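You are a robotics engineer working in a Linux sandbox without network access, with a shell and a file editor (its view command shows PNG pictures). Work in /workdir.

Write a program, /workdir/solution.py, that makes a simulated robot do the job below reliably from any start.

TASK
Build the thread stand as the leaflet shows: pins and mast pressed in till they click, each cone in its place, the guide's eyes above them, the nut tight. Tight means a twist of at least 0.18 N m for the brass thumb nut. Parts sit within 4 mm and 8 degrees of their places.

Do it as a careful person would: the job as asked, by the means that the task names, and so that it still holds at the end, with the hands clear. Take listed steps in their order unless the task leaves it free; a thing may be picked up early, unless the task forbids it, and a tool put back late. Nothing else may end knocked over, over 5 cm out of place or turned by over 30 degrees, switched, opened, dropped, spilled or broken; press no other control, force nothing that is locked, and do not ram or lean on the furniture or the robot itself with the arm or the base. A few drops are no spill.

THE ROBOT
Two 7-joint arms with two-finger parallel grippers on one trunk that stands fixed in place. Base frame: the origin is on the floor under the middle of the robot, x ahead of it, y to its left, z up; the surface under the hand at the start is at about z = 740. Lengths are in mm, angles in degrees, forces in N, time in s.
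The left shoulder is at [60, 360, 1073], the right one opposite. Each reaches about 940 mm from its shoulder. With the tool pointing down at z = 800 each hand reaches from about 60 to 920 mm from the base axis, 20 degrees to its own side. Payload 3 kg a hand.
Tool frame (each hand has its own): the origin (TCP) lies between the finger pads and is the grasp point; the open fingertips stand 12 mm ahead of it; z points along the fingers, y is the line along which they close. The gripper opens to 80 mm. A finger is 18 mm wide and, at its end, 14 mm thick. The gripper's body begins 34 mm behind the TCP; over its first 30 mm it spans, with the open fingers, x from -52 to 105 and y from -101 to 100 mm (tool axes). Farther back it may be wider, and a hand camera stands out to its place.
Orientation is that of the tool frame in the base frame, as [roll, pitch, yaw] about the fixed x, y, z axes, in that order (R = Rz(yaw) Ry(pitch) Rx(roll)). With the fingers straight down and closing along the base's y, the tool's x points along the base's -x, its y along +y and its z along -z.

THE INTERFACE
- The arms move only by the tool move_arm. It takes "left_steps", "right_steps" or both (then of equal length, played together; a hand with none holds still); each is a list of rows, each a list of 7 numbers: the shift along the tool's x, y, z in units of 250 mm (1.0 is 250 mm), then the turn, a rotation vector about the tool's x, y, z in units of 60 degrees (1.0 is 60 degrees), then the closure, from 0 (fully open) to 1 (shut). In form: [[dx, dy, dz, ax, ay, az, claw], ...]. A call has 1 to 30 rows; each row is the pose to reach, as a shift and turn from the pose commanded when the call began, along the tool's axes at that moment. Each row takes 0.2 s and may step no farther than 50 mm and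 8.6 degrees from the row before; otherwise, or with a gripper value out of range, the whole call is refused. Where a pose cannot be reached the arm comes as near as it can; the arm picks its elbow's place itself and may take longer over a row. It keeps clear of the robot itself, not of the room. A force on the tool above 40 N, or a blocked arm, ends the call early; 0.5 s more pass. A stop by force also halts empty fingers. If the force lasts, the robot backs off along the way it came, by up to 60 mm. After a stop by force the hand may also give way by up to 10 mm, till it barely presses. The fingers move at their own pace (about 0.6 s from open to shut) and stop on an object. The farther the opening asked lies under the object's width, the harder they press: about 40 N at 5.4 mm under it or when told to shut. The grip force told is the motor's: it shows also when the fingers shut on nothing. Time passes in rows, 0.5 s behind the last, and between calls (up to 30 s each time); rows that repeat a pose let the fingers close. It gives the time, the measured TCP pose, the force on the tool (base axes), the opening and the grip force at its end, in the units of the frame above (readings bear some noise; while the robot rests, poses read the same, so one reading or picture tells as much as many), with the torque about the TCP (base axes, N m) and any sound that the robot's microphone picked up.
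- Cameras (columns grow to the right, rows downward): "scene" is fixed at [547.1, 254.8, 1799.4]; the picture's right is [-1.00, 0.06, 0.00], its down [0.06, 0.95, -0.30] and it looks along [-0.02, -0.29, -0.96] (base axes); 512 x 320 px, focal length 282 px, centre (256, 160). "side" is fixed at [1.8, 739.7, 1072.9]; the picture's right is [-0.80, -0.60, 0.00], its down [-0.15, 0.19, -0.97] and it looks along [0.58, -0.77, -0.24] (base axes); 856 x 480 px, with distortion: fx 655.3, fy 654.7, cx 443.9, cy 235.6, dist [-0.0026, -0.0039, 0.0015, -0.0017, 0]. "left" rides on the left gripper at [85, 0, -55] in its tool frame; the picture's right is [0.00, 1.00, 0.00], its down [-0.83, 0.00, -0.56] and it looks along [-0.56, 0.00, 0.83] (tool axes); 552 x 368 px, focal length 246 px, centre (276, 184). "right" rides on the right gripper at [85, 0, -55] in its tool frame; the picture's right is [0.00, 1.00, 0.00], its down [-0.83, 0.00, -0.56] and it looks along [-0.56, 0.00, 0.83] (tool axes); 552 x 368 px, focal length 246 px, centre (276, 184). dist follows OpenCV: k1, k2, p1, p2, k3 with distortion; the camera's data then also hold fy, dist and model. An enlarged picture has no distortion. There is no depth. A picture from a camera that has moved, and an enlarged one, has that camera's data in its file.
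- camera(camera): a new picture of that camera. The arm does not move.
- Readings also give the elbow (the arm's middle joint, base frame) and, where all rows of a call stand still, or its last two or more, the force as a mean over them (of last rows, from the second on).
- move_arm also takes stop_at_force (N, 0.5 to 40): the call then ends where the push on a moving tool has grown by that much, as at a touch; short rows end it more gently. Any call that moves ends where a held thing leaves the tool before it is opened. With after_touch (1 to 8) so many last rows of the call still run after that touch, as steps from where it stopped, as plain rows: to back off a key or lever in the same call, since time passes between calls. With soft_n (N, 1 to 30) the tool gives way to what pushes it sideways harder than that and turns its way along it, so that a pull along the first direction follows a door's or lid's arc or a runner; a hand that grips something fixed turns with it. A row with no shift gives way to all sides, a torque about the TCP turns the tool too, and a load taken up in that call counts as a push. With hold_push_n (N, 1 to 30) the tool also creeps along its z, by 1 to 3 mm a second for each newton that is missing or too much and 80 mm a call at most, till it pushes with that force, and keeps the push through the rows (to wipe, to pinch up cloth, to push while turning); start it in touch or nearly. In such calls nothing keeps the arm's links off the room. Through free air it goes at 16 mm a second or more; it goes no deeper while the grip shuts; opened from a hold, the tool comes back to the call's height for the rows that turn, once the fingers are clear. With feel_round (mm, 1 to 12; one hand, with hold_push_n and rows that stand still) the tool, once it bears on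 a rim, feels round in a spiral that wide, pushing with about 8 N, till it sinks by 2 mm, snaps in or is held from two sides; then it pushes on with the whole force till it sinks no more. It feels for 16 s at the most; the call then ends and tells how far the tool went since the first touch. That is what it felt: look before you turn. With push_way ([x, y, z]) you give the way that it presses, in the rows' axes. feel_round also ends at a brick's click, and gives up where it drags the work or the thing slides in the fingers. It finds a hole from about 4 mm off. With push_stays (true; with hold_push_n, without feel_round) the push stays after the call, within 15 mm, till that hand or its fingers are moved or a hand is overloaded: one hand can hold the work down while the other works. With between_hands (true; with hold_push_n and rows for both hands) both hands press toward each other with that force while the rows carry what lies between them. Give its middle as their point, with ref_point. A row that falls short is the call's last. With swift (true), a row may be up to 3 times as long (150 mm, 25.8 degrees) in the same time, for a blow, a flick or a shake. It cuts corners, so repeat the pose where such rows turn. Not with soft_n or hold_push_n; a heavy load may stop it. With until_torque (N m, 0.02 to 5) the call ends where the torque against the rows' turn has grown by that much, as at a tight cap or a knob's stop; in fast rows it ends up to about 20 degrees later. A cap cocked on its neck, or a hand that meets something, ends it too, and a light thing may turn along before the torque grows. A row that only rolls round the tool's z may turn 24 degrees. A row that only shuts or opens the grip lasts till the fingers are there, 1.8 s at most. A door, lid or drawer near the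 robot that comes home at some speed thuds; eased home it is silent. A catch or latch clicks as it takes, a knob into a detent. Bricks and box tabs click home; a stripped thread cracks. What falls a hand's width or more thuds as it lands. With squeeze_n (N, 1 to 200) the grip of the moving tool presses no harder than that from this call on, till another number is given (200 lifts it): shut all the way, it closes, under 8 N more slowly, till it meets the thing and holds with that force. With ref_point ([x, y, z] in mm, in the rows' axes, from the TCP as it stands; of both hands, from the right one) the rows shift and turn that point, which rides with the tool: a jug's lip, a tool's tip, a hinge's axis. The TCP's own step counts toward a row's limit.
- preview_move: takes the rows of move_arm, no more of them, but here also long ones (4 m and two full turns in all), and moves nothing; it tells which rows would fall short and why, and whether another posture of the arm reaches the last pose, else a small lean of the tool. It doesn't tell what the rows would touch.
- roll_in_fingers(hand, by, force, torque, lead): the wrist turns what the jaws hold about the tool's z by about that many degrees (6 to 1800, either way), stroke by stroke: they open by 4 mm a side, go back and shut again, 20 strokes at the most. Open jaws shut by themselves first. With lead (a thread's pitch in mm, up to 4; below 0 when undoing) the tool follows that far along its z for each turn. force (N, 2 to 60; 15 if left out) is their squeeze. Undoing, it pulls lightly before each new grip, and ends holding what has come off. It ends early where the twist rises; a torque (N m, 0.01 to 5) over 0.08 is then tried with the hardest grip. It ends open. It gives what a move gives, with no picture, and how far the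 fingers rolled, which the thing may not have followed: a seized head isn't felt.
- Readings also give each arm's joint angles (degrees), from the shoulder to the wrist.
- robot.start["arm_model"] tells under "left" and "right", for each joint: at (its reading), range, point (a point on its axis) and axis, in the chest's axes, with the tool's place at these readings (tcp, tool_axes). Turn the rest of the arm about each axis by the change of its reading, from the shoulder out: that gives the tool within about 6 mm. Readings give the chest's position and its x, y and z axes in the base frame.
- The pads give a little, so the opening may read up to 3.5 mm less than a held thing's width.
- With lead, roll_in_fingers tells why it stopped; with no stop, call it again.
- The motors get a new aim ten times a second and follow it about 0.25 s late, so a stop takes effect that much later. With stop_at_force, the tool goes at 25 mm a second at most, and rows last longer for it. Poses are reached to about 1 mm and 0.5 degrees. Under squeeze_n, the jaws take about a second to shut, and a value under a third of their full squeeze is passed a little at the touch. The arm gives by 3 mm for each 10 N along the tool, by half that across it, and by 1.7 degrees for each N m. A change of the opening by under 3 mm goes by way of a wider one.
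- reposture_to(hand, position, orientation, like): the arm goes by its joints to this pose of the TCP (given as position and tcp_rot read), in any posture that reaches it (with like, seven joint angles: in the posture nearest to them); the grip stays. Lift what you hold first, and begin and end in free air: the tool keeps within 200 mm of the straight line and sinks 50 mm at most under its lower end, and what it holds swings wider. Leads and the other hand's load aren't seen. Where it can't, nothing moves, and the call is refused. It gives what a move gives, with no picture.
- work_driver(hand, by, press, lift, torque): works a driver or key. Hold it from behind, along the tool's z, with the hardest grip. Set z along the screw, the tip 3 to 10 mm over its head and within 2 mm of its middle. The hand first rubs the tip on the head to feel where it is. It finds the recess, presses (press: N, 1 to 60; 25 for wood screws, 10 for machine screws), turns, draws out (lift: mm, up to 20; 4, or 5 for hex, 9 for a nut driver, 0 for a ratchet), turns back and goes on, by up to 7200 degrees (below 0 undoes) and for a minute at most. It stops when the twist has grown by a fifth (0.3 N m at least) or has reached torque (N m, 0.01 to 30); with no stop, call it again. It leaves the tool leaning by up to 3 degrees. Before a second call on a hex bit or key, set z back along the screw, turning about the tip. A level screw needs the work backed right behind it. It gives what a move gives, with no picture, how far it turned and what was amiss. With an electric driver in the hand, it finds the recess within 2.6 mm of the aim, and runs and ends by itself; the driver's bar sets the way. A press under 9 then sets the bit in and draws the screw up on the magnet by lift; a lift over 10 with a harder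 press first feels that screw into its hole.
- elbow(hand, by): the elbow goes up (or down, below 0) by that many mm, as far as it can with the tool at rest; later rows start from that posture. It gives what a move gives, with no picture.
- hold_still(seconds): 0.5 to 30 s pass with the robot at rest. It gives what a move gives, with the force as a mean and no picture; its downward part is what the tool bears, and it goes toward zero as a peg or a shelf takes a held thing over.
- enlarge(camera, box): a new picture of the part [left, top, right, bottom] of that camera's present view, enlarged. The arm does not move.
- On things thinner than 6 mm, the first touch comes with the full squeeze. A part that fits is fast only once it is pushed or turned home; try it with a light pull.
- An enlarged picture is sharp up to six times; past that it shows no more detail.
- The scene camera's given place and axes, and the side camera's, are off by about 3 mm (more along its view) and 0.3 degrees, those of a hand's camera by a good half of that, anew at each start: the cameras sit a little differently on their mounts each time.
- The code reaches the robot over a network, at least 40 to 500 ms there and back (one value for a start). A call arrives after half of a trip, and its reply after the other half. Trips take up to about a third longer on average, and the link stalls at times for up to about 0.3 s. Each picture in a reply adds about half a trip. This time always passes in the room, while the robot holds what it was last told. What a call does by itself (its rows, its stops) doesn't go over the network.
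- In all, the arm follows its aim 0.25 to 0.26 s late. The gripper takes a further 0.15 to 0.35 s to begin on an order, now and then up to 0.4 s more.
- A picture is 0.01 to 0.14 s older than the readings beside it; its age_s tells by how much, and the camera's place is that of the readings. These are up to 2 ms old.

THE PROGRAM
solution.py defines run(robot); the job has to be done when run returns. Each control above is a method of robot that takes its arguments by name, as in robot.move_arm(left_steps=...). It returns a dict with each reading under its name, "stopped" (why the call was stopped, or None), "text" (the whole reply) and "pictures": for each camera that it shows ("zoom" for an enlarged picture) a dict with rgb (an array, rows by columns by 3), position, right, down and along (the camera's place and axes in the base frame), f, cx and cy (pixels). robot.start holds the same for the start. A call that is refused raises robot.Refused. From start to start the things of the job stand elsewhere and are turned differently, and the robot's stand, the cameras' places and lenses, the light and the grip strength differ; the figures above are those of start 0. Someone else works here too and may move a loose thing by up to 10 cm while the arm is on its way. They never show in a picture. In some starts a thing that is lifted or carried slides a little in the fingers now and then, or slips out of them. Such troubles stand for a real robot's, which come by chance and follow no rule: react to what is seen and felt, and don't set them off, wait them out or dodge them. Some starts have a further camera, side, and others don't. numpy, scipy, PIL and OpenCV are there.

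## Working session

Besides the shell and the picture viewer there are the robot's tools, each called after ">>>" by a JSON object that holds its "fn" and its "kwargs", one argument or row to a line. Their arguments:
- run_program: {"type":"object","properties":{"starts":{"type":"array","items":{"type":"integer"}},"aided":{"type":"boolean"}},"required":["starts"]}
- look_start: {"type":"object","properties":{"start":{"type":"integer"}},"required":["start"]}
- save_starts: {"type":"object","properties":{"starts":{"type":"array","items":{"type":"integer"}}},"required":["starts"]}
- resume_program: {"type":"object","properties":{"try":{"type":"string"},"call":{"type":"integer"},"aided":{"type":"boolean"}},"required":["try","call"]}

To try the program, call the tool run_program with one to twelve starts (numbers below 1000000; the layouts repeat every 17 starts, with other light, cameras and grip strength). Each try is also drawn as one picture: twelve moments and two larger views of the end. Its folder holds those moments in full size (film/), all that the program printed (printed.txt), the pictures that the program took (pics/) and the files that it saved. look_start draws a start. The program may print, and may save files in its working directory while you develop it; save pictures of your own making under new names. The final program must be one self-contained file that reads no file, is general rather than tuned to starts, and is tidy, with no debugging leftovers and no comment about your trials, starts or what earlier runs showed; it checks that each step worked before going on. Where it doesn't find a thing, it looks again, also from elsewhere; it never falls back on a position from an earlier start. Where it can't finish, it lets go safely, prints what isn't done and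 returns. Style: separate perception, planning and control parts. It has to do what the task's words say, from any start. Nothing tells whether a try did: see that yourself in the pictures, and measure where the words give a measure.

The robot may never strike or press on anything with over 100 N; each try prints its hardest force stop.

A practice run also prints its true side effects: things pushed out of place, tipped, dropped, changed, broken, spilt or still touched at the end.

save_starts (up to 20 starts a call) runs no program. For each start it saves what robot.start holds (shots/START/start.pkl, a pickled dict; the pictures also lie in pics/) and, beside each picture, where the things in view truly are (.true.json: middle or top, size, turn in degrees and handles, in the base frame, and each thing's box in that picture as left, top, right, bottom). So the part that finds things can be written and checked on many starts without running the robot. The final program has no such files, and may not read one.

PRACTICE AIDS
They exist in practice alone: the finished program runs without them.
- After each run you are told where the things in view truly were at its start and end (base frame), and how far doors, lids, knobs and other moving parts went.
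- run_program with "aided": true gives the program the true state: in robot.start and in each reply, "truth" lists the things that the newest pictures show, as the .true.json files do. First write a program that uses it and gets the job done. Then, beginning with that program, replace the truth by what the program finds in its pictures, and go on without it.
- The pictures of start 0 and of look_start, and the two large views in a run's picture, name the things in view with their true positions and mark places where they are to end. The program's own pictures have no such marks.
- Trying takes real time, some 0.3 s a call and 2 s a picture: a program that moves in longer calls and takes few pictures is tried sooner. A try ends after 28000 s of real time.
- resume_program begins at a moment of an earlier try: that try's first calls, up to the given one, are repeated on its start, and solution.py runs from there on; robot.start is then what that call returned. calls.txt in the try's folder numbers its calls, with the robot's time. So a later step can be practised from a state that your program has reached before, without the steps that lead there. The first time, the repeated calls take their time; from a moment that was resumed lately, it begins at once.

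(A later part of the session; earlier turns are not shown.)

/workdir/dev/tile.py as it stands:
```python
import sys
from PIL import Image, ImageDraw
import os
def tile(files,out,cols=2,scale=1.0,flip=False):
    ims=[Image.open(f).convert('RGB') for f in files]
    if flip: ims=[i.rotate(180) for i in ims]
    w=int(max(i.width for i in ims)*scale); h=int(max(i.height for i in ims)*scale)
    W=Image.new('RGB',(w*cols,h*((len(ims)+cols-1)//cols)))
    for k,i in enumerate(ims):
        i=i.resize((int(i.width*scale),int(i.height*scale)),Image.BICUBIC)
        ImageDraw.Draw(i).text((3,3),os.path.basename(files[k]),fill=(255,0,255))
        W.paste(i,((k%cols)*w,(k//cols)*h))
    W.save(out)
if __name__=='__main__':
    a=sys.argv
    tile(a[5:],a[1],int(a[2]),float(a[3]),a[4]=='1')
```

>>> {"fn": "run_program", "kwargs": {
  "starts": [43,47,48,49],
  "aided": true
}}

```text
start 43: the program ran to its end; ended at 1174 s after 482 calls; force stops 0; side effects: none; picture: runs/033_start43/film.png
truly, at the start (base frame, mm): thread stand base middle [623.0, 0.0, 771.0], turned -90.0 degrees; grey cone disc middle [503.0, 200.0, 753.0], turned 162.0 degrees; white cone insert middle [644.0, -406.0, 759.0], turned 117.0 degrees; red thread cone middle [818.0, -170.0, 785.0], turned 73.0 degrees; grey cone disc middle [758.0, 36.0, 751.0], turned 129.0 degrees; white cone insert middle [517.0, -13.0, 768.0], turned 94.0 degrees; yellow thread cone middle [642.0, -218.0, 800.0], turned -15.0 degrees; grey cone disc middle [692.0, 400.0, 744.0], turned -51.0 degrees; white cone insert middle [362.0, -276.0, 763.0], turned 146.0 degrees; blue thread cone middle [435.0, -248.0, 800.0], turned -170.0 degrees; thread guide middle [434.0, -33.0, 754.0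], turned 98.0 degrees; steel spool pin middle [698.0, 310.0, 804.0], turned -90.0 degrees; steel spool pin middle [698.0, 270.0, 804.0], turned -90.0 degrees; steel spool pin middle [698.0, 230.0, 804.0], turned -90.0 degrees; square mast middle [428.0, 194.0, 769.0], turned 116.0 degrees; brass thumb nut middle [468.0, -416.0, 747.0], turned 161.0 degrees
truly, at the end (base frame, mm): thread stand base middle [623.0, 0.0, 771.0], turned -90.0 degrees; grey cone disc middle [602.0, 81.0, 783.0], turned -152.0 degrees; white cone insert middle [601.0, 0.0, 806.0], turned 163.0 degrees; red thread cone middle [602.0, 81.0, 838.0], turned 42.0 degrees; grey cone disc middle [601.0, -80.0, 783.0], turned -176.0 degrees; white cone insert middle [601.0, 81.0, 806.0], turned 123.0 degrees; yellow thread cone middle [602.0, 1.0, 838.0], turned 14.0 degrees; grey cone disc middle [601.0, 0.0, 783.0], turned -16.0 degrees; white cone insert middle [600.0, -80.0, 806.0], turned -169.0 degrees; blue thread cone middle [600.0, -80.0, 838.0], turned 116.0 degrees; thread guide middle [635.0, 0.0, 1032.0], turned -89.0 degrees; steel spool pin middle [600.0, -80.0, 817.0], turned -150.0 degrees; steel spool pin middle [601.0, 0.0, 817.0], turned 151.0 degrees; steel spool pin middle [601.0, 80.0, 817.0], turned -166.0 degrees; square mast middle [665.0, 0.0, 908.0], turned 91.0 degrees; brass thumb nut middle [665.0, 0.0, 1044.0], turned 155.0 degrees
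the right hand finds no free way; trying again
The thread stand is built.

start 47: the program ran to its end; ended at 1402 s after 620 calls; force stops 0; side effects: none; picture: runs/033_start47/film.png
truly, at the start (base frame, mm): thread stand base middle [572.0, 65.0, 771.0], turned -91.0 degrees; grey cone disc middle [464.0, 356.0, 753.0], turned 120.0 degrees; white cone insert middle [430.0, -153.0, 768.0], turned -33.0 degrees; red thread cone middle [585.0, -364.0, 791.0], turned -96.0 degrees; grey cone disc middle [716.0, 60.0, 749.0], turned 80.0 degrees; white cone insert middle [670.0, -13.0, 768.0], turned -4.0 degrees; yellow thread cone middle [495.0, -364.0, 791.0], turned 82.0 degrees; grey cone disc middle [459.0, 450.0, 749.0], turned -2.0 degrees; white cone insert middle [330.0, -171.0, 768.0], turned 12.0 degrees; blue thread cone middle [580.0, -257.0, 800.0], turned 161.0 degrees; thread guide middle [410.0, 3.0, 754.0], turned -91.0 degrees; steel spool pin middle [653.0, 374.0, 804.0], turned -91.0 degrees; steel spool pin middle [652.0, 334.0, 804.0], turned -91.0 degrees; steel spool pin middle [651.0, 294.0, 804.0], turned -91.0 degrees; square mast middle [381.0, 263.0, 769.0], turned 117.0 degrees; brass thumb nut middle [517.0, -179.0, 756.0], turned -139.0 degrees
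truly, at the end (base frame, mm): thread stand base middle [573.0, 65.0, 771.0], turned -91.0 degrees; grey cone disc middle [552.0, 146.0, 783.0], turned 89.0 degrees; white cone insert middle [551.0, 65.0, 806.0], turned -3.0 degrees; red thread cone middle [553.0, 147.0, 838.0], turned -6.0 degrees; grey cone disc middle [551.0, 65.0, 783.0], turned -76.0 degrees; white cone insert middle [553.0, 146.0, 806.0], turned -35.0 degrees; yellow thread cone middle [553.0, 64.0, 838.0], turned 21.0 degrees; grey cone disc middle [550.0, -15.0, 783.0], turned 119.0 degrees; white cone insert middle [549.0, -14.0, 806.0], turned -33.0 degrees; blue thread cone middle [548.0, -13.0, 838.0], turned -170.0 degrees; thread guide middle [584.0, 65.0, 1032.0], turned -91.0 degrees; steel spool pin middle [549.0, -14.0, 817.0], turned -168.0 degrees; steel spool pin middle [552.0, 65.0, 817.0], turned 149.0 degrees; steel spool pin middle [553.0, 146.0, 817.0], turned -166.0 degrees; square mast middle [615.0, 65.0, 908.0], turned 90.0 degrees; brass thumb nut middle [615.0, 65.0, 1044.0], turned 175.0 degrees
reposture_to was refused: it found no way there; nothing moved; trying again
reposture_to was refused: it found no way there; nothing moved; trying again
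The thread stand is built.

start 48: the program ran to its end; ended at 2120 s after 748 calls; force stops 0; side effects: none; picture: runs/033_start48/film.png
truly, at the start (base frame, mm): thread stand base middle [656.0, 132.0, 771.0], turned 93.0 degrees; grey cone disc middle [675.0, 482.0, 749.0], turned -168.0 degrees; white cone insert middle [674.0, -287.0, 759.0], turned -135.0 degrees; red thread cone middle [539.0, -206.0, 800.0], turned 36.0 degrees; grey cone disc middle [555.0, 330.0, 753.0], turned 89.0 degrees; white cone insert middle [687.0, -48.0, 768.0], turned -158.0 degrees; yellow thread cone middle [634.0, -111.0, 800.0], turned 1.0 degrees; grey cone disc middle [473.0, 536.0, 744.0], turned 73.0 degrees; white cone insert middle [551.0, -290.0, 759.0], turned -178.0 degrees; blue thread cone middle [828.0, -246.0, 763.0], turned -85.0 degrees; thread guide middle [442.0, -12.0, 754.0], turned 126.0 degrees; steel spool pin middle [698.0, 410.0, 804.0], turned -90.0 degrees; steel spool pin middle [698.0, 370.0, 804.0], turned -90.0 degrees; steel spool pin middle [698.0, 330.0, 804.0], turned -90.0 degrees; square mast middle [428.0, 294.0, 769.0], turned 128.0 degrees; brass thumb nut middle [450.0, -239.0, 756.0], turned 69.0 degrees
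truly, at the end (base frame, mm): thread stand base middle [656.0, 132.0, 771.0], turned 93.0 degrees; grey cone disc middle [675.0, 482.0, 749.0], turned -168.0 degrees; white cone insert middle [674.0, -287.0, 759.0], turned -135.0 degrees; red thread cone middle [539.0, -206.0, 800.0], turned 36.0 degrees; grey cone disc middle [555.0, 330.0, 753.0], turned 89.0 degrees; white cone insert middle [687.0, -48.0, 768.0], turned -158.0 degrees; yellow thread cone middle [634.0, -111.0, 800.0], turned 1.0 degrees; grey cone disc middle [473.0, 536.0, 744.0], turned 73.0 degrees; white cone insert middle [551.0, -290.0, 759.0], turned -178.0 degrees; blue thread cone middle [828.0, -246.0, 763.0], turned -85.0 degrees; thread guide middle [442.0, -12.0, 754.0], turned 126.0 degrees; steel spool pin middle [698.0, 410.0, 804.0], turned -90.0 degrees; steel spool pin middle [698.0, 370.0, 804.0], turned -90.0 degrees; steel spool pin middle [698.0, 330.0, 804.0], turned -90.0 degrees; square mast middle [428.0, 294.0, 769.0], turned 128.0 degrees; brass thumb nut middle [450.0, -239.0, 756.0], turned 69.0 degrees
the pin had to be looked for; trying again
the pin had to be looked for; trying again
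the pin had to be looked for; trying again
the pin had to be looked for; trying again
the pin had to be looked for; trying again
the pin had to be looked for; trying again
the pin had to be looked for; trying again
the pin had to be looked for; trying again
the pin had to be looked for; trying again
the pin had to be looked for; trying again
the pin had to be looked for; trying again
the pin had to be looked for; trying again
the pin had to be looked for; trying again
Giving up: the pin had to be looked for
Not done: left pin, middle pin, right pin, left disc, middle disc, right disc, left insert, middle insert, right insert, red cone, yellow cone, blue cone, mast, guide, nut

start 49: the program ran to its end; ended at 1989 s after 892 calls; force stops 0; side effects: none; picture: runs/033_start49/film.png
truly, at the start (base frame, mm): thread stand base middle [558.0, 11.0, 771.0], turned 133.0 degrees; grey cone disc middle [671.0, 277.0, 751.0], turned -171.0 degrees; white cone insert middle [577.0, -283.0, 768.0], turned 111.0 degrees; red thread cone middle [496.0, -177.0, 800.0], turned 126.0 degrees; grey cone disc middle [455.0, 291.0, 753.0], turned -131.0 degrees; white cone insert middle [269.0, -122.0, 759.0], turned 53.0 degrees; yellow thread cone middle [601.0, -179.0, 800.0], turned -133.0 degrees; grey cone disc middle [506.0, 394.0, 749.0], turned -127.0 degrees; white cone insert middle [398.0, -410.0, 759.0], turned -45.0 degrees; blue thread cone middle [352.0, -335.0, 800.0], turned -86.0 degrees; thread guide middle [370.0, -53.0, 754.0], turned -91.0 degrees; steel spool pin middle [614.0, 316.0, 804.0], turned -91.0 degrees; steel spool pin middle [613.0, 276.0, 804.0], turned -91.0 degrees; steel spool pin middle [612.0, 236.0,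 804.0], turned -91.0 degrees; square mast middle [341.0, 207.0, 769.0], turned 124.0 degrees; brass thumb nut middle [503.0, -359.0, 752.0], turned -153.0 degrees
truly, at the end (base frame, mm): thread stand base middle [558.0, 11.0, 771.0], turned 133.0 degrees; grey cone disc middle [575.0, 25.0, 783.0], turned 21.0 degrees; white cone insert middle [629.0, -33.0, 806.0], turned 31.0 degrees; red thread cone middle [630.0, -33.0, 838.0], turned 139.0 degrees; grey cone disc middle [629.0, -34.0, 783.0], turned 92.0 degrees; white cone insert middle [575.0, 26.0, 806.0], turned 79.0 degrees; yellow thread cone middle [575.0, 25.0, 838.0], turned -76.0 degrees; grey cone disc middle [520.0, 84.0, 783.0], turned 29.0 degrees; white cone insert middle [521.0, 84.0, 806.0], turned 117.0 degrees; blue thread cone middle [520.0, 84.0, 838.0], turned 76.0 degrees; thread guide middle [550.0, 3.0, 1029.0], turned 132.0 degrees; steel spool pin middle [521.0, 84.0, 817.0], turned -123.0 degrees; steel spool pin middle [575.0, 26.0, 817.0], turned -167.0 degrees; steel spool pin middle [629.0, -33.0, 817.0], turned -153.0 degrees; square mast middle [527.0, -18.0, 908.0], turned -48.0 degrees; brass thumb nut middle [503.0, -359.0, 752.0], turned -153.0 degrees
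the mast does not go in; trying again
the guide is not where it was; trying again
the guide had to be looked for; trying again
the guide had to be looked for; trying again
the guide had to be looked for; trying again
the guide had to be looked for; trying again
the guide had to be looked for; trying again
the guide had to be looked for; trying again
the guide had to be looked for; trying again
the guide had to be looked for; trying again
Giving up: the guide had to be looked for
Not done: guide, nut
```

```bash
cd /workdir; grep -a -E "PLAN|FOUND|PRINT|STOCK|EXAM|END" runs/033_start48/log.txt | cut -c1-170 | head -50
```

```text
STOCK 18 () ['leaflet', 'base', 'block', 'red cone', 'yellow cone', 'blue cone', 'mast', 'guide', 'disc', 'insert', 'nut', 'pin']
FOUND leaflet 1.00 [904.59 170.52 874.55] tilt 0 head -99.1  79s
FOUND block 0.75 [697.51 369.88 763.96] tilt 0 head 0.0  79s
FOUND red cone 0.70 [ 539.13 -206.34  800.15] tilt 0 head -0.1 ERR [ 0.1 -0.3  0.2] tilt 0 79s
FOUND yellow cone 0.70 [ 634.33 -111.12  800.01] tilt 0 head 0.0 ERR [ 0.3 -0.1  0. ] tilt 0 79s
FOUND blue cone 0.56 [ 827.48 -246.32  763.77] tilt 96 head 172.0 ERR [-0.5 -0.3  0.8] tilt 97 79s
FOUND mast 0.59 [427.39 294.51 768.66] tilt 90 head 35.2 ERR [-0.6  0.5 -0.3] tilt 90 79s
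FOUND guide 0.62 [441.57 -12.11 754.04] tilt 0 head 126.7 ERR [-0.4 -0.1  0. ] tilt 0 79s
FOUND disc 0.65 [554.51 329.72 752.44] tilt 1 head 110.6 ERR [-0.5 -0.3 -0.6] tilt 0 79s
FOUND disc 0.61 [472.13 536.52 743.08] tilt 0 head -138.7 ERR [-0.9  0.5 -0.9] tilt 0 79s
FOUND insert 0.59 [ 551.09 -289.96  759.1 ] tilt 0 head -0.0 ERR [0.1 0.  0.1] tilt 0 79s
FOUND insert 0.58 [ 674.24 -286.65  759.14] tilt 0 head 0.0 ERR [0.2 0.4 0.1] tilt 0 79s
FOUND insert 0.57 [687.17 -48.15 768.22] tilt 0 head -0.0 ERR [ 0.2 -0.2  0.2] tilt 0 79s
FOUND nut 0.70 [ 450.46 -238.95  755.57] tilt 0 head 0.0 ERR [ 0.5  0.  -0.4] tilt 0 79s
FOUND pin 0.70 [697.5  330.24 803.76] tilt 0 head 0.0 ERR [-0.5  0.2 -0.2] tilt 0 79s
FOUND pin 0.69 [697.38 370.23 803.99] tilt 0 head 0.1 ERR [-0.6  0.2 -0. ] tilt 0 79s
FOUND pin 0.67 [697.41 410.23 804.52] tilt 0 head 0.0 ERR [-0.6  0.2  0.5] tilt 0 79s
STOCK 12 () ['base', 'disc']
f002 EXAM disc False 2 r 0.37->0.37 [431. 320. 799.] -> [430.9 320.1 798.5] tilt 92 ERR [-124.1   -9.9   45.5] tilt 0
f003 EXAM disc False 2 r 0.35->0.35 [430. 303. 792.] -> [430.1 303.1 792.4] tilt 91 ERR [-124.9  -26.9   39.4] tilt 0
f004 EXAM disc False 2 r 0.32->0.32 [430. 203. 788.] -> [430.3 203.  788.4] tilt 93 ERR [-124.7 -127.    35.4] tilt 0
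f005 EXAM disc False 2 r 0.39->0.39 [431. 282. 791.] -> [431.3 282.2 791.3] tilt 85 ERR [-123.7  -47.8   38.3] tilt 0
f006 EXAM disc False 2 r 0.39->0.39 [432. 298. 794.] -> [431.6 297.8 794.3] tilt 85 ERR [-123.4  -32.2   41.3] tilt 0
f007 EXAM disc False 2 r 0.39->0.39 [432. 274. 795.] -> [431.7 273.7 795.1] tilt 95 ERR [-123.3  -56.3   42.1] tilt 0
f008 EXAM disc False 2 r 0.37->0.37 [431. 268. 791.] -> [431.3 267.7 790.6] tilt 85 ERR [-123.7  -62.3   37.6] tilt 0
f009 EXAM disc False 2 r 0.34->0.34 [554. 328. 766.] -> [553.6 328.2 766.2] tilt 42 ERR [-1.4 -1.8 13.2] tilt 0
STOCK 12 () ['base', 'disc']
f011 EXAM disc False 2 r 0.36->0.36 [822.  -7. 744.] -> [821.6  -7.5 744.1] tilt 0 ERR [ 266.6 -337.5   -8.9] tilt 0
f012 EXAM disc False 2 r 0.31->0.31 [431. 271. 791.] -> [431.1 271.5 791.3] tilt 91 ERR [-123.9  -58.5   38.3] tilt 0
f013 EXAM disc False 2 r 0.40->0.40 [432. 281. 795.] -> [431.9 281.2 794.7] tilt 95 ERR [-123.1  -48.8   41.7] tilt 0
f014 EXAM disc False 2 r 0.38->0.38 [432. 300. 794.] -> [431.9 299.9 794.1] tilt 95 ERR [-123.1  -30.1   41.1] tilt 0
f015 EXAM disc False 2 r 0.38->0.38 [432. 267. 793.] -> [431.8 267.4 793.1] tilt 95 ERR [-123.2  -62.6   40.1] tilt 0
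f016 EXAM disc False 2 r 0.38->0.38 [432. 298. 794.] -> [431.8 298.4 793.7] tilt 85 ERR [-123.2  -31.6   40.7] tilt 0
f017 EXAM disc False 2 r 0.33->0.33 [432. 313. 795.] -> [432.1 312.8 795.4] tilt 95 ERR [-122.9  -17.2   42.4] tilt 0
f018 EXAM disc False 2 r 0.41->0.41 [432. 194. 804.] -> [432.  194.4 804.1] tilt 94 ERR [-123.  -135.6   51.1] tilt 0
PRINT the pin had to be looked for; trying again
STOCK 12 () ['base', 'disc']
f020 EXAM disc False 2 r 0.39->0.39 [432. 275. 795.] -> [431.6 274.6 795.3] tilt 85 ERR [-123.4  -55.4   42.3] tilt 0
f021 EXAM disc False 2 r 0.39->0.39 [432. 275. 795.] -> [431.6 275.2 795.2] tilt 95 ERR [-123.4  -54.8   42.2] tilt 0
f022 EXAM disc False 2 r 0.38->0.38 [432. 295. 798.] -> [431.9 294.9 798.4] tilt 85 ERR [-123.1  -35.1   45.4] tilt 0
f023 EXAM disc False 2 r 0.31->0.31 [433. 310. 806.] -> [432.7 309.8 806.2] tilt 96 ERR [-122.3  -20.2   53.2] tilt 0
f024 EXAM disc False 2 r 0.31->0.31 [554. 328. 766.] -> [553.6 328.  765.7] tilt 41 ERR [-1.4 -2.  12.7] tilt 0
PRINT the pin had to be looked for; trying again
STOCK 12 () ['base', 'disc']
f026 EXAM disc False 2 r 0.34->0.34 [431. 241. 789.] -> [431.2 240.8 788.7] tilt 95 ERR [-123.8  -89.2   35.7] tilt 0
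f027 EXAM disc False 2 r 0.38->0.38 [432. 281. 794.] -> [431.5 281.2 793.7] tilt 85 ERR [-123.5  -48.8   40.7] tilt 0
f028 EXAM disc False 2 r 0.38->0.38 [432. 280. 794.] -> [431.5 279.6 793.7] tilt 95 ERR [-123.5  -50.4   40.7] tilt 0
f029 EXAM disc False 2 r 0.38->0.38 [431. 265. 792.] -> [431.4 265.2 791.9] tilt 95 ERR [-123.6  -64.8   38.9] tilt 0
f030 EXAM disc False 2 r 0.38->0.38 [432. 297. 795.] -> [431.7 296.5 794.8] tilt 95 ERR [-123.3  -33.5   41.8] tilt 0
f031 EXAM disc False 2 r 0.34->0.34 [432. 309. 793.] -> [431.6 308.6 793.1] tilt 95 ERR [-123.4  -21.4   40.1] tilt 0
```

```bash
cd /workdir && sed -n '/STEP mast/,/STOCK 3/p' runs/033_start49/log.txt | cut -c1-210 | head -120
```

```text
STEP mast call 382 cpu 201
PLAN mast [342. 206. 769.] seat right cost 0.73 pitch 90 h 205 op 26 slide 0 out [0. 0. 0.] pick y 179 place z [ 0.68 -0.73  0.  ] 1s
  c383 t776 r move 10  [436.9, 112.1, 905.4] F [-0.1, 0.4, -0.4] op 25.8 g0 ey -232  
  c384 t778 r repo 0  [425.0, 115.0, 901.8] F [-0.2, 0.1, 0.2] op 25.8 g0 ey -216  
  c385 t781 r move 12  [341.2, 142.0, 827.2] F [0.6, -0.4, 0.0] op 25.8 g0 ey -195  
f054 part mast r 0.64 seen 0.85 at [344.55 347.41 768.52] d [-0.95 -0.11 -0.13] [-0.1  0.   0. ] sd [0.6 0.6 0.7] tilt 90.0 ERR [ 0.3 -0.8 -0.5] tilt 90
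  c387 t783 r move 3  [339.9, 143.0, 817.9] F [0.4, 0.5, -0.9] op 25.8 g0 ey -190  
  c388 t785 r move 6 {'stop_at_force': 6.0} [340.1, 141.9, 773.9] F [-0.1, -0.1, -0.4] op 25.8 g0 ey -174  
  c389 t786 r move 2  [339.9, 143.2, 773.0] F [0.2, -0.4, -0.4] op 25.8 g0 ey -172  
  c390 t787 r move 2  [339.7, 143.0, 771.9] F [-0.4, -0.1, 0.3] op 25.8 g0 ey -169  
  c391 t789 r move 1  [339.2, 142.2, 771.9] F [-0.5, 0.4, -0.5] op 11.7 g23 ey -171  
  c392 t790 r move 3 {'stop_at_force': 12} [339.6, 142.6, 787.4] F [-0.7, 0.1, -1.1] op 11.7 g24 ey -181  
  c393 t791 r move 3  [340.2, 142.6, 827.0] F [-0.4, 0.2, -0.7] op 11.7 g23 ey -195  
  c394 t799 r move 29  [527.7, -13.7, 1014.1] F [0.2, 0.0, -1.5] op 11.7 g23 ey -183  
  c395 t802 l move 12  [578.1, 262.9, 1042.2] F [0.0, -0.3, -0.2] op 39.3 g0 ey 344  
  c397 t806 l move 11  [731.6, 54.6, 985.9] F [0.3, 0.9, 0.1] op 39.3 g0 ey 270  
f055 load mast r 0.32 seen 0.16 at [527.95 -31.11 799.47] d [ 0.67 -5.27 -9.74] [-3.4  0.3 -0.4] sd [1.5 1.6 1.1] tilt 3.9 ERR [ 0.9 -5.8 -9.6] tilt 1
f055 load base r 0.40 seen 0.15 at [559.83  10.15 748.92] d [0.54 0.19 0.41] [ 0.  -0.1 -0.6] sd [1.1 1.1 0.7] tilt 0.2 ERR [ 1.9 -0.8 -0.8] tilt 0
  c399 t809 r move 1  [525.9, -14.0, 1018.0] F [-0.1, 0.1, -0.5] op 11.7 g23 ey -190  
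  c400 t813 l move 11  [578.6, 263.4, 1043.8] F [0.2, -0.6, 0.2] op 39.3 g0 ey 344  
  c402 t816 l move 11  [732.6, 55.5, 982.6] F [0.7, 0.2, 0.8] op 39.3 g0 ey 269  
f056 load mast r 0.34 seen 0.16 at [528.09 -22.98 799.11] d [-0.53 -0.86 -3.  ] [-1.2  0.   0.3] sd [1.3 1.5 1.4] tilt 1.7 ERR [  0.3  -5.7 -12.7] tilt 3
f056 load base r 0.42 seen 0.12 at [559.72  10.15 749.12] d [-0.12 -0.01  0.2 ] [ 0.  -0.  -0.1] sd [0.8 0.9 0.7] tilt 0.2 ERR [ 1.7 -0.8 -0.6] tilt 0
  c404 t820 r move 1  [526.0, -15.0, 1021.2] F [1.3, -0.1, -0.5] op 11.7 g23 ey -191  
  c405 t823 l move 11  [578.3, 264.3, 1044.1] F [-0.2, -1.0, 1.1] op 39.3 g0 ey 348  
  c407 t827 l move 11  [729.6, 54.7, 985.9] F [0.5, 0.1, 0.3] op 39.3 g0 ey 270  
f057 load mast r 0.35 seen 0.16 at [527.74 -22.01 798.69] d [-0.54 -1.64 -3.89] [-1.7  0.2  0.3] sd [1.2 1.4 1.4] tilt 1.4 ERR [ -0.8  -6.6 -17.1] tilt 5
f057 load base r 0.43 seen 0.10 at [559.74  10.31 749.37] d [0.02 0.16 0.25] [ 0. -0. -0.] sd [0.8 0.8 0.8] tilt 0.2 ERR [ 1.7 -0.6 -0.4] tilt 0
  c409 t830 r move 1  [526.2, -15.7, 1024.9] F [0.9, 0.1, -0.8] op 11.7 g23 ey -195  
  c410 t831 r move 3  [526.2, -15.6, 1018.7] F [0.5, -0.2, -0.3] op 11.7 g23 ey -192  
  c411 t833 r move 6 {'stop_at_force': 5} [526.3, -15.0, 1006.9] F [-0.7, -0.5, -1.2] op 11.7 g22 ey -188  
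  c412 t836 r move 8 {'stop_at_force': 12} [525.9, -15.6, 998.1] F [0.7, -0.3, 0.6] op 11.7 g23 ey -188 stopped in row 8 (right hand): the force on the tool changed by as much as was asked; the commanded pose n
  c413 t837 r move 5 {'stop_at_force': 16} [525.6, -16.0, 997.9] F [-0.4, -2.1, 12.1] op 11.7 g23 ey -188  
  c414 t839 r move 6 {'stop_at_force': 22} [526.1, -15.5, 994.5] F [-0.8, -2.7, 22.0] op 11.7 g23 ey -186  
  c415 t842 r move 7 {'stop_at_force': 30} [525.4, -15.2, 977.7] F [1.0, 0.4, -0.3] op 11.7 g22 ey -177  
  c416 t843 r move 2  [526.0, -14.9, 979.8] F [0.0, 0.3, -1.1] op 11.7 g22 ey -178  
  c417 t844 r move 5 {'stop_at_force': 5} [525.6, -15.1, 986.8] F [-1.0, -0.3, -0.2] op 11.7 g23 ey -181  
  c418 t847 r move 6 {'stop_at_force': 12} [525.8, -15.7, 1032.3] F [0.4, -0.2, -1.0] op 11.7 g23 ey -201  
  c419 t849 r move 4  [526.0, -15.3, 1032.2] F [0.8, -0.9, -0.2] op 11.7 g23 ey -196  
  c420 t852 l move 11  [577.1, 262.0, 1042.8] F [0.1, -0.2, -0.2] op 39.3 g0 ey 346  
  c422 t856 l move 11  [731.4, 56.7, 984.9] F [0.1, -0.7, -1.1] op 39.3 g0 ey 277  
f058 load mast r 0.30 seen 0.13 at [527.31 -29.02 815.01] d [-1.13 -3.72  4.91] [-2.9  0.1 -0.2] sd [1.6 2.3 3.1] tilt 3.1 ERR [ -1.5  -9.4 -22.9] tilt 6
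f058 load base r 0.35 seen 0.15 at [559.97  10.48 749.41] d [0.21 0.15 0.05] [ 0.  -0.   0.1] sd [1.1 1.1 0.7] tilt 0.1 ERR [ 2.  -0.5 -0.3] tilt 0
  c424 t858 r move 1  [527.1, -14.8, 1032.6] F [0.0, 0.0, 0.0] op 11.7 g23 ey -203  
  c425 t859 r move 3  [527.6, -16.3, 1019.7] F [0.1, 0.2, -0.9] op 11.7 g23 ey -199  
  c426 t863 l move 11  [578.0, 262.3, 1044.8] F [0.3, -0.2, 0.5] op 39.3 g0 ey 345  
  c428 t866 l move 11  [732.2, 57.4, 985.1] F [-0.3, -0.1, -0.8] op 39.3 g0 ey 274  
f059 load mast r 0.34 seen 0.16 at [529.27 -21.48 799.43] d [-0.6  -0.72 -2.42] [-1.2  0.2  0.5] sd [1.3 1.5 1.4] tilt 1.2 ERR [ -1.   -9.6 -26.4] tilt 9
f059 load base r 0.43 seen 0.11 at [559.92  10.45 749.55] d [-0.05 -0.05  0.13] [ 0. -0.  0.] sd [0.9 0.9 0.7] tilt 0.1 ERR [ 1.9 -0.5 -0.2] tilt 0
  c430 t870 r move 1  [527.3, -16.1, 1022.3] F [0.1, -0.7, -1.1] op 11.7 g23 ey -199  
  c431 t873 l move 11  [578.0, 261.5, 1044.0] F [0.4, 1.2, 0.4] op 39.3 g0 ey 345  
  c433 t877 l move 11  [731.9, 56.7, 984.7] F [0.5, 0.6, 0.3] op 39.3 g0 ey 273  
f060 load mast r 0.37 seen 0.16 at [527.98 -26.28 797.93] d [-0.19 -2.28 -4.58] [-2.2  0.2  0.2] sd [1.2 1.6 2.1] tilt 2.6 ERR [ -1.4 -10.9 -31. ] tilt 10
f060 load base r 0.43 seen 0.11 at [559.97  10.61 749.82] d [0.04 0.16 0.27] [ 0. -0. -0.] sd [0.8 0.8 0.8] tilt 0.1 ERR [ 1.9 -0.4  0.1] tilt 0
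  c435 t880 r move 1  [527.2, -17.5, 1027.3] F [0.2, -0.4, -0.5] op 11.7 g23 ey -202  
  c436 t881 r move 3  [527.1, -17.5, 1021.6] F [0.5, 0.3, 0.3] op 11.7 g23 ey -204  
  c437 t883 r move 6 {'stop_at_force': 5} [527.3, -17.7, 1010.3] F [-0.2, -0.7, 0.3] op 11.7 g23 ey -198  
  c438 t886 r move 8 {'stop_at_force': 12} [527.4, -17.7, 991.3] F [0.5, 0.2, -0.2] op 11.7 g23 ey -191  
  c439 t888 r move 5 {'stop_at_force': 16} [526.4, -18.1, 986.0] F [-0.4, -0.1, 0.2] op 11.7 g23 ey -192  
  c440 t889 r move 6 {'stop_at_force': 22} [527.1, -17.8, 979.7] F [0.4, 0.2, -0.1] op 11.7 g23 ey -188  
  c441 t892 r move 7 {'stop_at_force': 30} [527.3, -17.2, 971.3] F [-1.1, -0.1, -0.9] op 11.7 g23 ey -186  
  c442 t893 r move 2  [527.3, -17.2, 973.5] F [1.1, -0.5, -0.7] op 11.7 g23 ey -186  
  c443 t894 r move 5 {'stop_at_force': 5} [527.6, -17.6, 980.6] F [0.2, -0.2, -0.2] op 11.7 g23 ey -185  
  c444 t897 r move 7 {'stop_at_force': 12} [526.6, -17.9, 1034.9] F [-0.1, 0.4, -1.6] op 11.7 g24 ey -204  
  c445 t899 r move 4  [526.1, -17.3, 1035.4] F [-0.6, -0.2, 0.1] op 11.7 g23 ey -207  
  c446 t902 l move 11  [578.4, 263.5, 1042.7] F [-1.0, -0.5, -0.8] op 39.3 g0 ey 345  
  c448 t906 l move 11  [731.7, 56.5, 985.0] F [-0.4, -0.3, -0.4] op 39.3 g0 ey 273  
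f061 load mast r 0.35 seen 0.14 at [527.2  -20.64 812.26] d [-0.34 -1.79  2.03] [-0.9  0.2  0.2] sd [1.4 2.  3. ] tilt 0.8 ERR [ -2.7 -10.6 -29.5] tilt 13
f061 load base r 0.33 seen 0.14 at [559.69  10.54 749.79] d [-0.29 -0.09 -0.03] [ 0.  -0.   0.1] sd [1.1 1.1 0.7] tilt 0.1 ERR [ 1.6 -0.4  0. ] tilt 0
  c450 t909 r move 1  [527.3, -17.2, 1035.0] F [0.1, 0.3, -0.4] op 11.7 g23 ey -207  
  c451 t910 r move 3  [527.5, -17.4, 1025.4] F [-0.1, -0.2, -0.7] op 11.7 g24 ey -204  
  c452 t913 l move 11  [579.1, 262.9, 1044.8] F [-0.7, 0.3, 0.9] op 39.3 g0 ey 347  
  c454 t917 l move 11  [731.2, 55.7, 984.8] F [-0.6, 0.6, 0.3] op 39.3 g0 ey 274  
f062 load mast r 0.38 seen 0.15 at [527.31 -24.45 794.64] d [ 0.26 -2.67 -7.58] [-1.9  1.   0.3] sd [1.2 1.5 1.8] tilt 1.9 ERR [ -1.7 -13.1 -37.2] tilt 13
f062 load base r 0.43 seen 0.12 at [559.91  10.77 750.08] d [0.21 0.23 0.29] [ 0.  -0.  -0.1] sd [0.9 0.9 0.7] tilt 0.1 ERR [ 1.9 -0.2  0.3] tilt 0
  c456 t920 r move 1  [525.0, -17.0, 1033.2] F [-0.4, -0.8, -0.4] op 11.7 g23 ey -208  
  c457 t923 l move 11  [578.5, 262.2, 1043.6] F [-0.2, 0.3, 0.6] op 39.3 g0 ey 343  
f063 load mast r 0.31 seen 0.16 at [527.74 -21.06 804.29] d [-0.47 -1.48  1.41] [-0.8  0.2 -0.6] sd [1.1 1.7 3. ] tilt 1.0 ERR [ -1.3 -12.6 -35.5] tilt 15
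f063 load base r 0.28 seen 0.12 at [559.81  10.78 750.04] d [-0.1   0.   -0.03] [ 0. -0. -0.] sd [0.7 0.9 0.8] tilt 0.1 ERR [ 1.8 -0.2  0.3] tilt 0
  c460 t928 r move 3  [525.8, -17.1, 1026.2] F [0.1, 0.2, -0.5] op 11.7 g23 ey -208  
  c461 t929 r move 2  [525.7, -17.0, 1026.2] F [-0.3, 0.7, -0.7] op 11.7 g23 ey -208  
  c462 t931 r move 7 {'stop_at_force': 5} [524.9, -18.3, 1014.1] F [0.3, 0.0, -0.4] op 11.7 g24 ey -208  
  c463 t934 r move 8 {'stop_at_force': 12} [525.5, -16.9, 994.9] F [1.4, 0.2, -1.0] op 11.7 g23 ey -197  
  c464 t935 r move 5 {'stop_at_force': 16} [525.7, -17.2, 989.6] F [-0.4, 0.0, -0.2] op 11.7 g23 ey -197  
  c465 t937 r move 6 {'stop_at_force': 22} [525.9, -16.8, 983.8] F [-0.4, 0.4, -0.9] op 11.7 g24 ey -194  
  c466 t939 r move 7 {'stop_at_force': 30} [525.7, -16.6, 975.6] F [-0.2, 0.6, -0.4] op 11.7 g23 ey -188  
  c467 t940 r move 2  [526.0, -16.6, 977.1] F [-0.1, -0.6, -0.2] op 11.7 g23 ey -191  
  c468 t942 r move 5 {'stop_at_force': 5} [525.9, -16.7, 984.4] F [-0.2, 0.6, -0.5] op 11.7 g23 ey -193  
  c469 t945 r move 7 {'stop_at_force': 12} [524.9, -16.6, 1038.8] F [-0.3, 0.4, -0.4] op 11.7 g23 ey -212  
PRINT the mast does not go in; trying again
  c470 t948 r move 5 {'stop_at_force': 15} [525.0, -16.8, 1079.1] F [-1.0, 0.1, -1.1] op 11.7 g24 ey -225  
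  c471 t953 r move 25  [340.0, 142.0, 825.7] F [-0.3, 0.1, -0.5] op 11.7 g23 ey -203  
  c472 t955 r move 2 {'stop_at_force': 8} [339.1, 141.7, 812.4] F [-0.5, -0.2, -0.4] op 11.7 g23 ey -195  
  c473 t956 r move 2  [338.9, 142.5, 806.1] F [-0.1, 0.0, -0.9] op 11.7 g23 ey -193  
  c474 t957 r move 2  [339.4, 142.3, 807.1] F [0.3, -0.3, -0.6] op 11.7 g23 ey -196  
  c475 t960 r move 12 {'stop_at_force': 4} [339.2, 143.3, 772.6] F [0.7, 0.3, -0.8] op 11.7 g23 ey -177  
  c476 t961 r move 1  [339.2, 143.2, 772.6] F [0.1, 0.2, 0.3] op 22.6 g0 ey -177  
  c477 t964 r move 5 {'stop_at_force': 12} [338.9, 142.4, 821.4] F [-0.9, 0.2, -0.7] op 22.6 g0 ey -203  
  c478 t966 r move 1  [338.8, 142.5, 821.4] F [0.2, 0.6, 0.1] op 25.8 g0 ey -203  
  c479 t970 r move 19  [379.6, -494.1, 1118.3] F [0.3, 0.8, -0.8] op 25.8 g0 ey -343  
  c480 t973 l move 9  [307.8, 274.3, 1025.1] F [0.2, -1.2, 0.6] op 39.3 g0 ey 366  
  c482 t975 l move 5  [300.5, 261.6, 1023.9] F [0.7, 0.7, 0.7] op 39.3 g0 ey 362  
  c483 t976 l repo 0  [297.8, 259.1, 1024.4] F [-0.3, 0.4, 0.1] op 39.3 g0 ey 388  
  c484 t979 l move 8  [281.1, 234.7, 1025.1] F [-0.2, -0.2, -0.1] op 39.3 g0 ey 365  
  c485 t980 l repo 0  [278.7, 231.2, 1023.9] F [0.2, 0.2, -0.2] op 39.3 g0 ey 386  
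  c486 t981 l move 2  [276.5, 228.6, 1024.2] F [-0.1, 0.5, 0.9] op 39.3 g0 ey 384  
  c488 t984 l move 7  [287.8, 202.8, 1046.5] F [-0.2, 0.3, -0.4] op 39.3 g0 ey 369  
  c489 t985 l repo 0  [289.2, 197.1, 1050.8] F [0.4, -0.4, -0.3] op 39.3 g0 ey 389  
  c490 t987 l move 6  [300.6, 172.2, 1072.8] F [-0.2, -1.1, 1.4] op 39.3 g0 ey 370  
  c491 t988 l repo 0  [301.7, 166.7, 1077.2] F [-0.2, -0.2, 0.5] op 39.3 g0 ey 395  
STOCK 3 (array([324.46346949, 227.97877893, 749.084382  ]),) ['mast']
STEP mast call 500 cpu 252
PLAN mast [341. 196. 768.] seat right cost 0.97 pitch 70 h 171 op 26 slide 0 out [0. 0. 0.] pick y 178 place z [ 0.63 -0.7  -0.34] 1s
  c501 t1036 r move 20  [340.2, 166.5, 825.4] F [0.0, -0.1, 0.2] op 25.8 g0 ey -190  
f066 part mast r 0.52 seen 0.38 at [344.72 338.47 767.68] d [-0.6   1.16  0.02] [ 0.  -0.  -0.1] sd [0.5 3.3 0.7] tilt 89.9 ERR [-0.3  0.3 -1.1] tilt 90
  c503 t1038 r move 3  [340.1, 167.5, 816.4] F [0.4, 0.5, 0.0] op 25.8 g0 ey -185  
  c504 t1040 r move 6 {'stop_at_force': 6.0} [339.9, 167.7, 773.1] F [1.2, -1.3, 0.0] op 25.8 g0 ey -166  
  c505 t1041 r move 2  [339.8, 167.7, 772.6] F [-0.1, 0.6, -0.4] op 25.8 g0 ey -164  
  c506 t1043 r move 2  [339.7, 167.8, 771.6] F [0.6, 0.5, 0.0] op 25.8 g0 ey -164  
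  c507 t1044 r move 1  [339.6, 167.9, 771.6] F [-1.2, 0.2, -0.3] op 11.6 g23 ey -164  
```

```bash
cd /workdir && sed -n '/STEP mast call 500/,/STOCK 3/p' runs/033_start49/log.txt | grep -v " l move\| repo" | cut -c1-200 | sed -n '10,75p'; cd runs/033_start49/fits; python3 /workdir/dev/tile.py /workdir/pics/t.png 1 1 0 f055*.jpg f057*.jpg
```

```text
  c508 t1045 r move 3 {'stop_at_force': 12} [339.5, 167.5, 786.0] F [0.4, -0.4, -0.5] op 11.6 g23 ey -172  
  c509 t1047 r move 3  [340.0, 167.6, 825.3] F [0.7, 0.5, -0.1] op 11.6 g23 ey -187  
  c511 t1060 r move 26  [526.1, -13.4, 982.1] F [0.3, 0.5, 0.1] op 11.6 g23 ey -200  
f067 load mast r 0.28 seen 0.15 at [529.5  -11.87 814.74] d [-0.19  1.08  3.79] [ 1.1 -0.4  0.1] sd [1.6 1.8 1.3] tilt 1.4 ERR [0.7 0.8 3.9] tilt 0
f067 load base r 0.35 seen 0.15 at [559.78  10.25 749.89] d [-0.05 -0.55 -0.15] [ 0.1 -0.1  0.1] sd [1.  1.1 0.7] tilt 0.2 ERR [ 1.7 -0.8  0.1] tilt 0
  c516 t1071 r move 1  [526.0, -16.5, 981.4] F [0.9, 0.4, -0.2] op 11.6 g23 ey -197  
  c517 t1073 r move 3  [525.9, -16.2, 970.5] F [-0.3, 0.5, 0.2] op 11.6 g23 ey -195  
f068 load mast r 0.37 seen 0.16 at [527.97 -20.94 800.79] d [ 0.17 -0.85 -2.45] [-1.   0.2 -0. ] sd [1.2 1.3 0.9] tilt 0.8 ERR [0.1 0.1 1. ] tilt 1
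f068 load base r 0.42 seen 0.13 at [559.84  10.49 749.95] d [0.05 0.23 0.06] [ 0. -0.  0.] sd [0.8 0.9 0.7] tilt 0.2 ERR [ 1.8 -0.5  0.2] tilt 0
  c522 t1084 r move 3  [526.6, -15.7, 965.7] F [0.4, -0.4, -1.2] op 11.6 g23 ey -195  
  c523 t1085 r move 2  [525.3, -15.1, 965.5] F [0.6, 0.4, -0.6] op 11.6 g23 ey -193  
  c524 t1086 r move 2  [526.4, -15.2, 965.9] F [0.4, 0.0, -0.6] op 11.6 g23 ey -196  
  c525 t1087 r move 2  [525.5, -16.4, 965.8] F [0.1, 0.0, 0.0] op 11.6 g23 ey -197  
  c526 t1089 r move 6 {'stop_at_force': 5} [526.1, -15.2, 953.9] F [-1.0, 0.6, -0.5] op 11.6 g23 ey -190  
  c527 t1091 r move 8 {'stop_at_force': 12} [526.3, -15.7, 937.9] F [-0.7, -0.9, 3.2] op 11.6 g23 ey -184  
  c528 t1093 r move 5 {'stop_at_force': 16} [525.8, -15.7, 937.0] F [-1.5, -2.0, 13.2] op 11.6 g24 ey -185  heard: snap
  c529 t1095 r move 1  [525.7, -15.8, 937.0] F [-0.3, 1.1, 0.9] op 22.6 g0 ey -184  
  c530 t1098 r move 5 {'stop_at_force': 12} [497.7, 15.6, 946.5] F [-0.2, 0.3, 0.3] op 22.6 g0 ey -174  
  c533 t1108 r move 24  [388.8, 36.6, 1080.1] F [-0.1, -0.1, -0.8] op 22.6 g0 ey -310  
  c534 t1110 r move 7  [361.4, 42.4, 1115.0] F [-0.3, -0.8, -0.4] op 22.6 g0 ey -338  
f069 seat mast r 0.50 seen 0.59 at [528.32 -18.53 767.18] d [-0.24 -0.55 -0.62] [-0.1  0.1  0.2] sd [1.2 1.2 1. ] tilt 0.2 ERR [ 0.9 -0.5  0.4] tilt 0
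PRINT mast: done
STEP guide call 535 cpu 262
PLAN guide [371. -54. 754.] seat left cost 0.35 pitch 0.0 h 14 op 28 slide 0 out [0. 0. 0.] pick y -91 place z [ 0.  0. -1.] 1s
  c536 t1113 r move 6  [367.8, -136.1, 1116.4] F [-0.5, 1.1, 0.6] op 22.6 g0 ey -441  
  c539 t1118 r move 4  [376.1, -402.4, 1118.8] F [-0.2, 0.4, 0.5] op 22.6 g0 ey -423  
  c541 t1120 r move 2  [380.1, -491.7, 1120.1] F [0.2, -0.3, 0.2] op 22.6 g0 ey -396  
f070 part guide r 0.66 seen 1.00 at [400.98 -53.77 748.99] d [-0.27  1.05 -0.14] [-0. -0.  0.] sd [0.6 0.6 0.6] tilt 0.1 ERR [ 0.5 -0.1 -0. ] tilt 0
  c556 t1151 r move 3  [392.3, -476.0, 1118.4] F [0.2, 0.2, 0.4] op 22.6 g0 ey -403  
  c558 t1157 r move 19  [625.8, -188.2, 1094.4] F [-0.4, 0.5, -2.0] op 22.6 g0 ey -323  
f071 load guide r 0.69 seen 0.83 at [ 529.42  -17.34 1080.03] d [1.28 0.58 0.12] [-0.1  0.2  0.3] sd [0.6 0.6 0.6] tilt 0.2 ERR [ 1.   0.2 -0. ] tilt 0
f071 load mast r 0.58 seen 0.90 at [528.83 -17.72 767.31] d [ 0.45  0.29 -0.49] [-0.1  0.1 -0. ] sd [0.6 0.6 0.7] tilt 0.1 ERR [1.6 0.3 0.6] tilt 0
f072 load guide r 0.70 seen 0.84 at [ 528.64  -18.05 1058.64] d [ 0.12 -0.17 -0.31] [ 0.2 -0.1 -0.1] sd [0.5 0.5 0.5] tilt 0.5 ERR [ 1.2  0.4 -0.1] tilt 0
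f072 load mast r 0.47 seen 0.60 at [528.89 -17.85 766.9 ] d [ 0.08 -0.13 -0.41] [0. 0. 0.] sd [0.6 0.6 0.6] tilt 0.1 ERR [1.7 0.2 0.1] tilt 0
f073 seat guide r 0.28 seen 0.95 at [ 528.68  -17.27 1027.58] d [ 0.48  0.2  -0.48] [-1.7 -0.9 -1.2] sd [1.1 1.2 1.1] tilt 2.0 ERR [ 1.6 -0.1  3.4] tilt 7
f074 seat guide r 0.29 seen 0.94 at [ 528.71  -17.36 1027.6 ] d [ 0.4   0.21 -0.32] [-1.3 -0.8 -0.8] sd [1.1 1.2 1.1] tilt 1.6 ERR [ 1.5 -0.1  3.6] tilt 7
PRINT the guide is not where it was; trying again
STOCK 3 (array([551.08008825,   2.72860754, 749.084382  ]),) ['guide']
```

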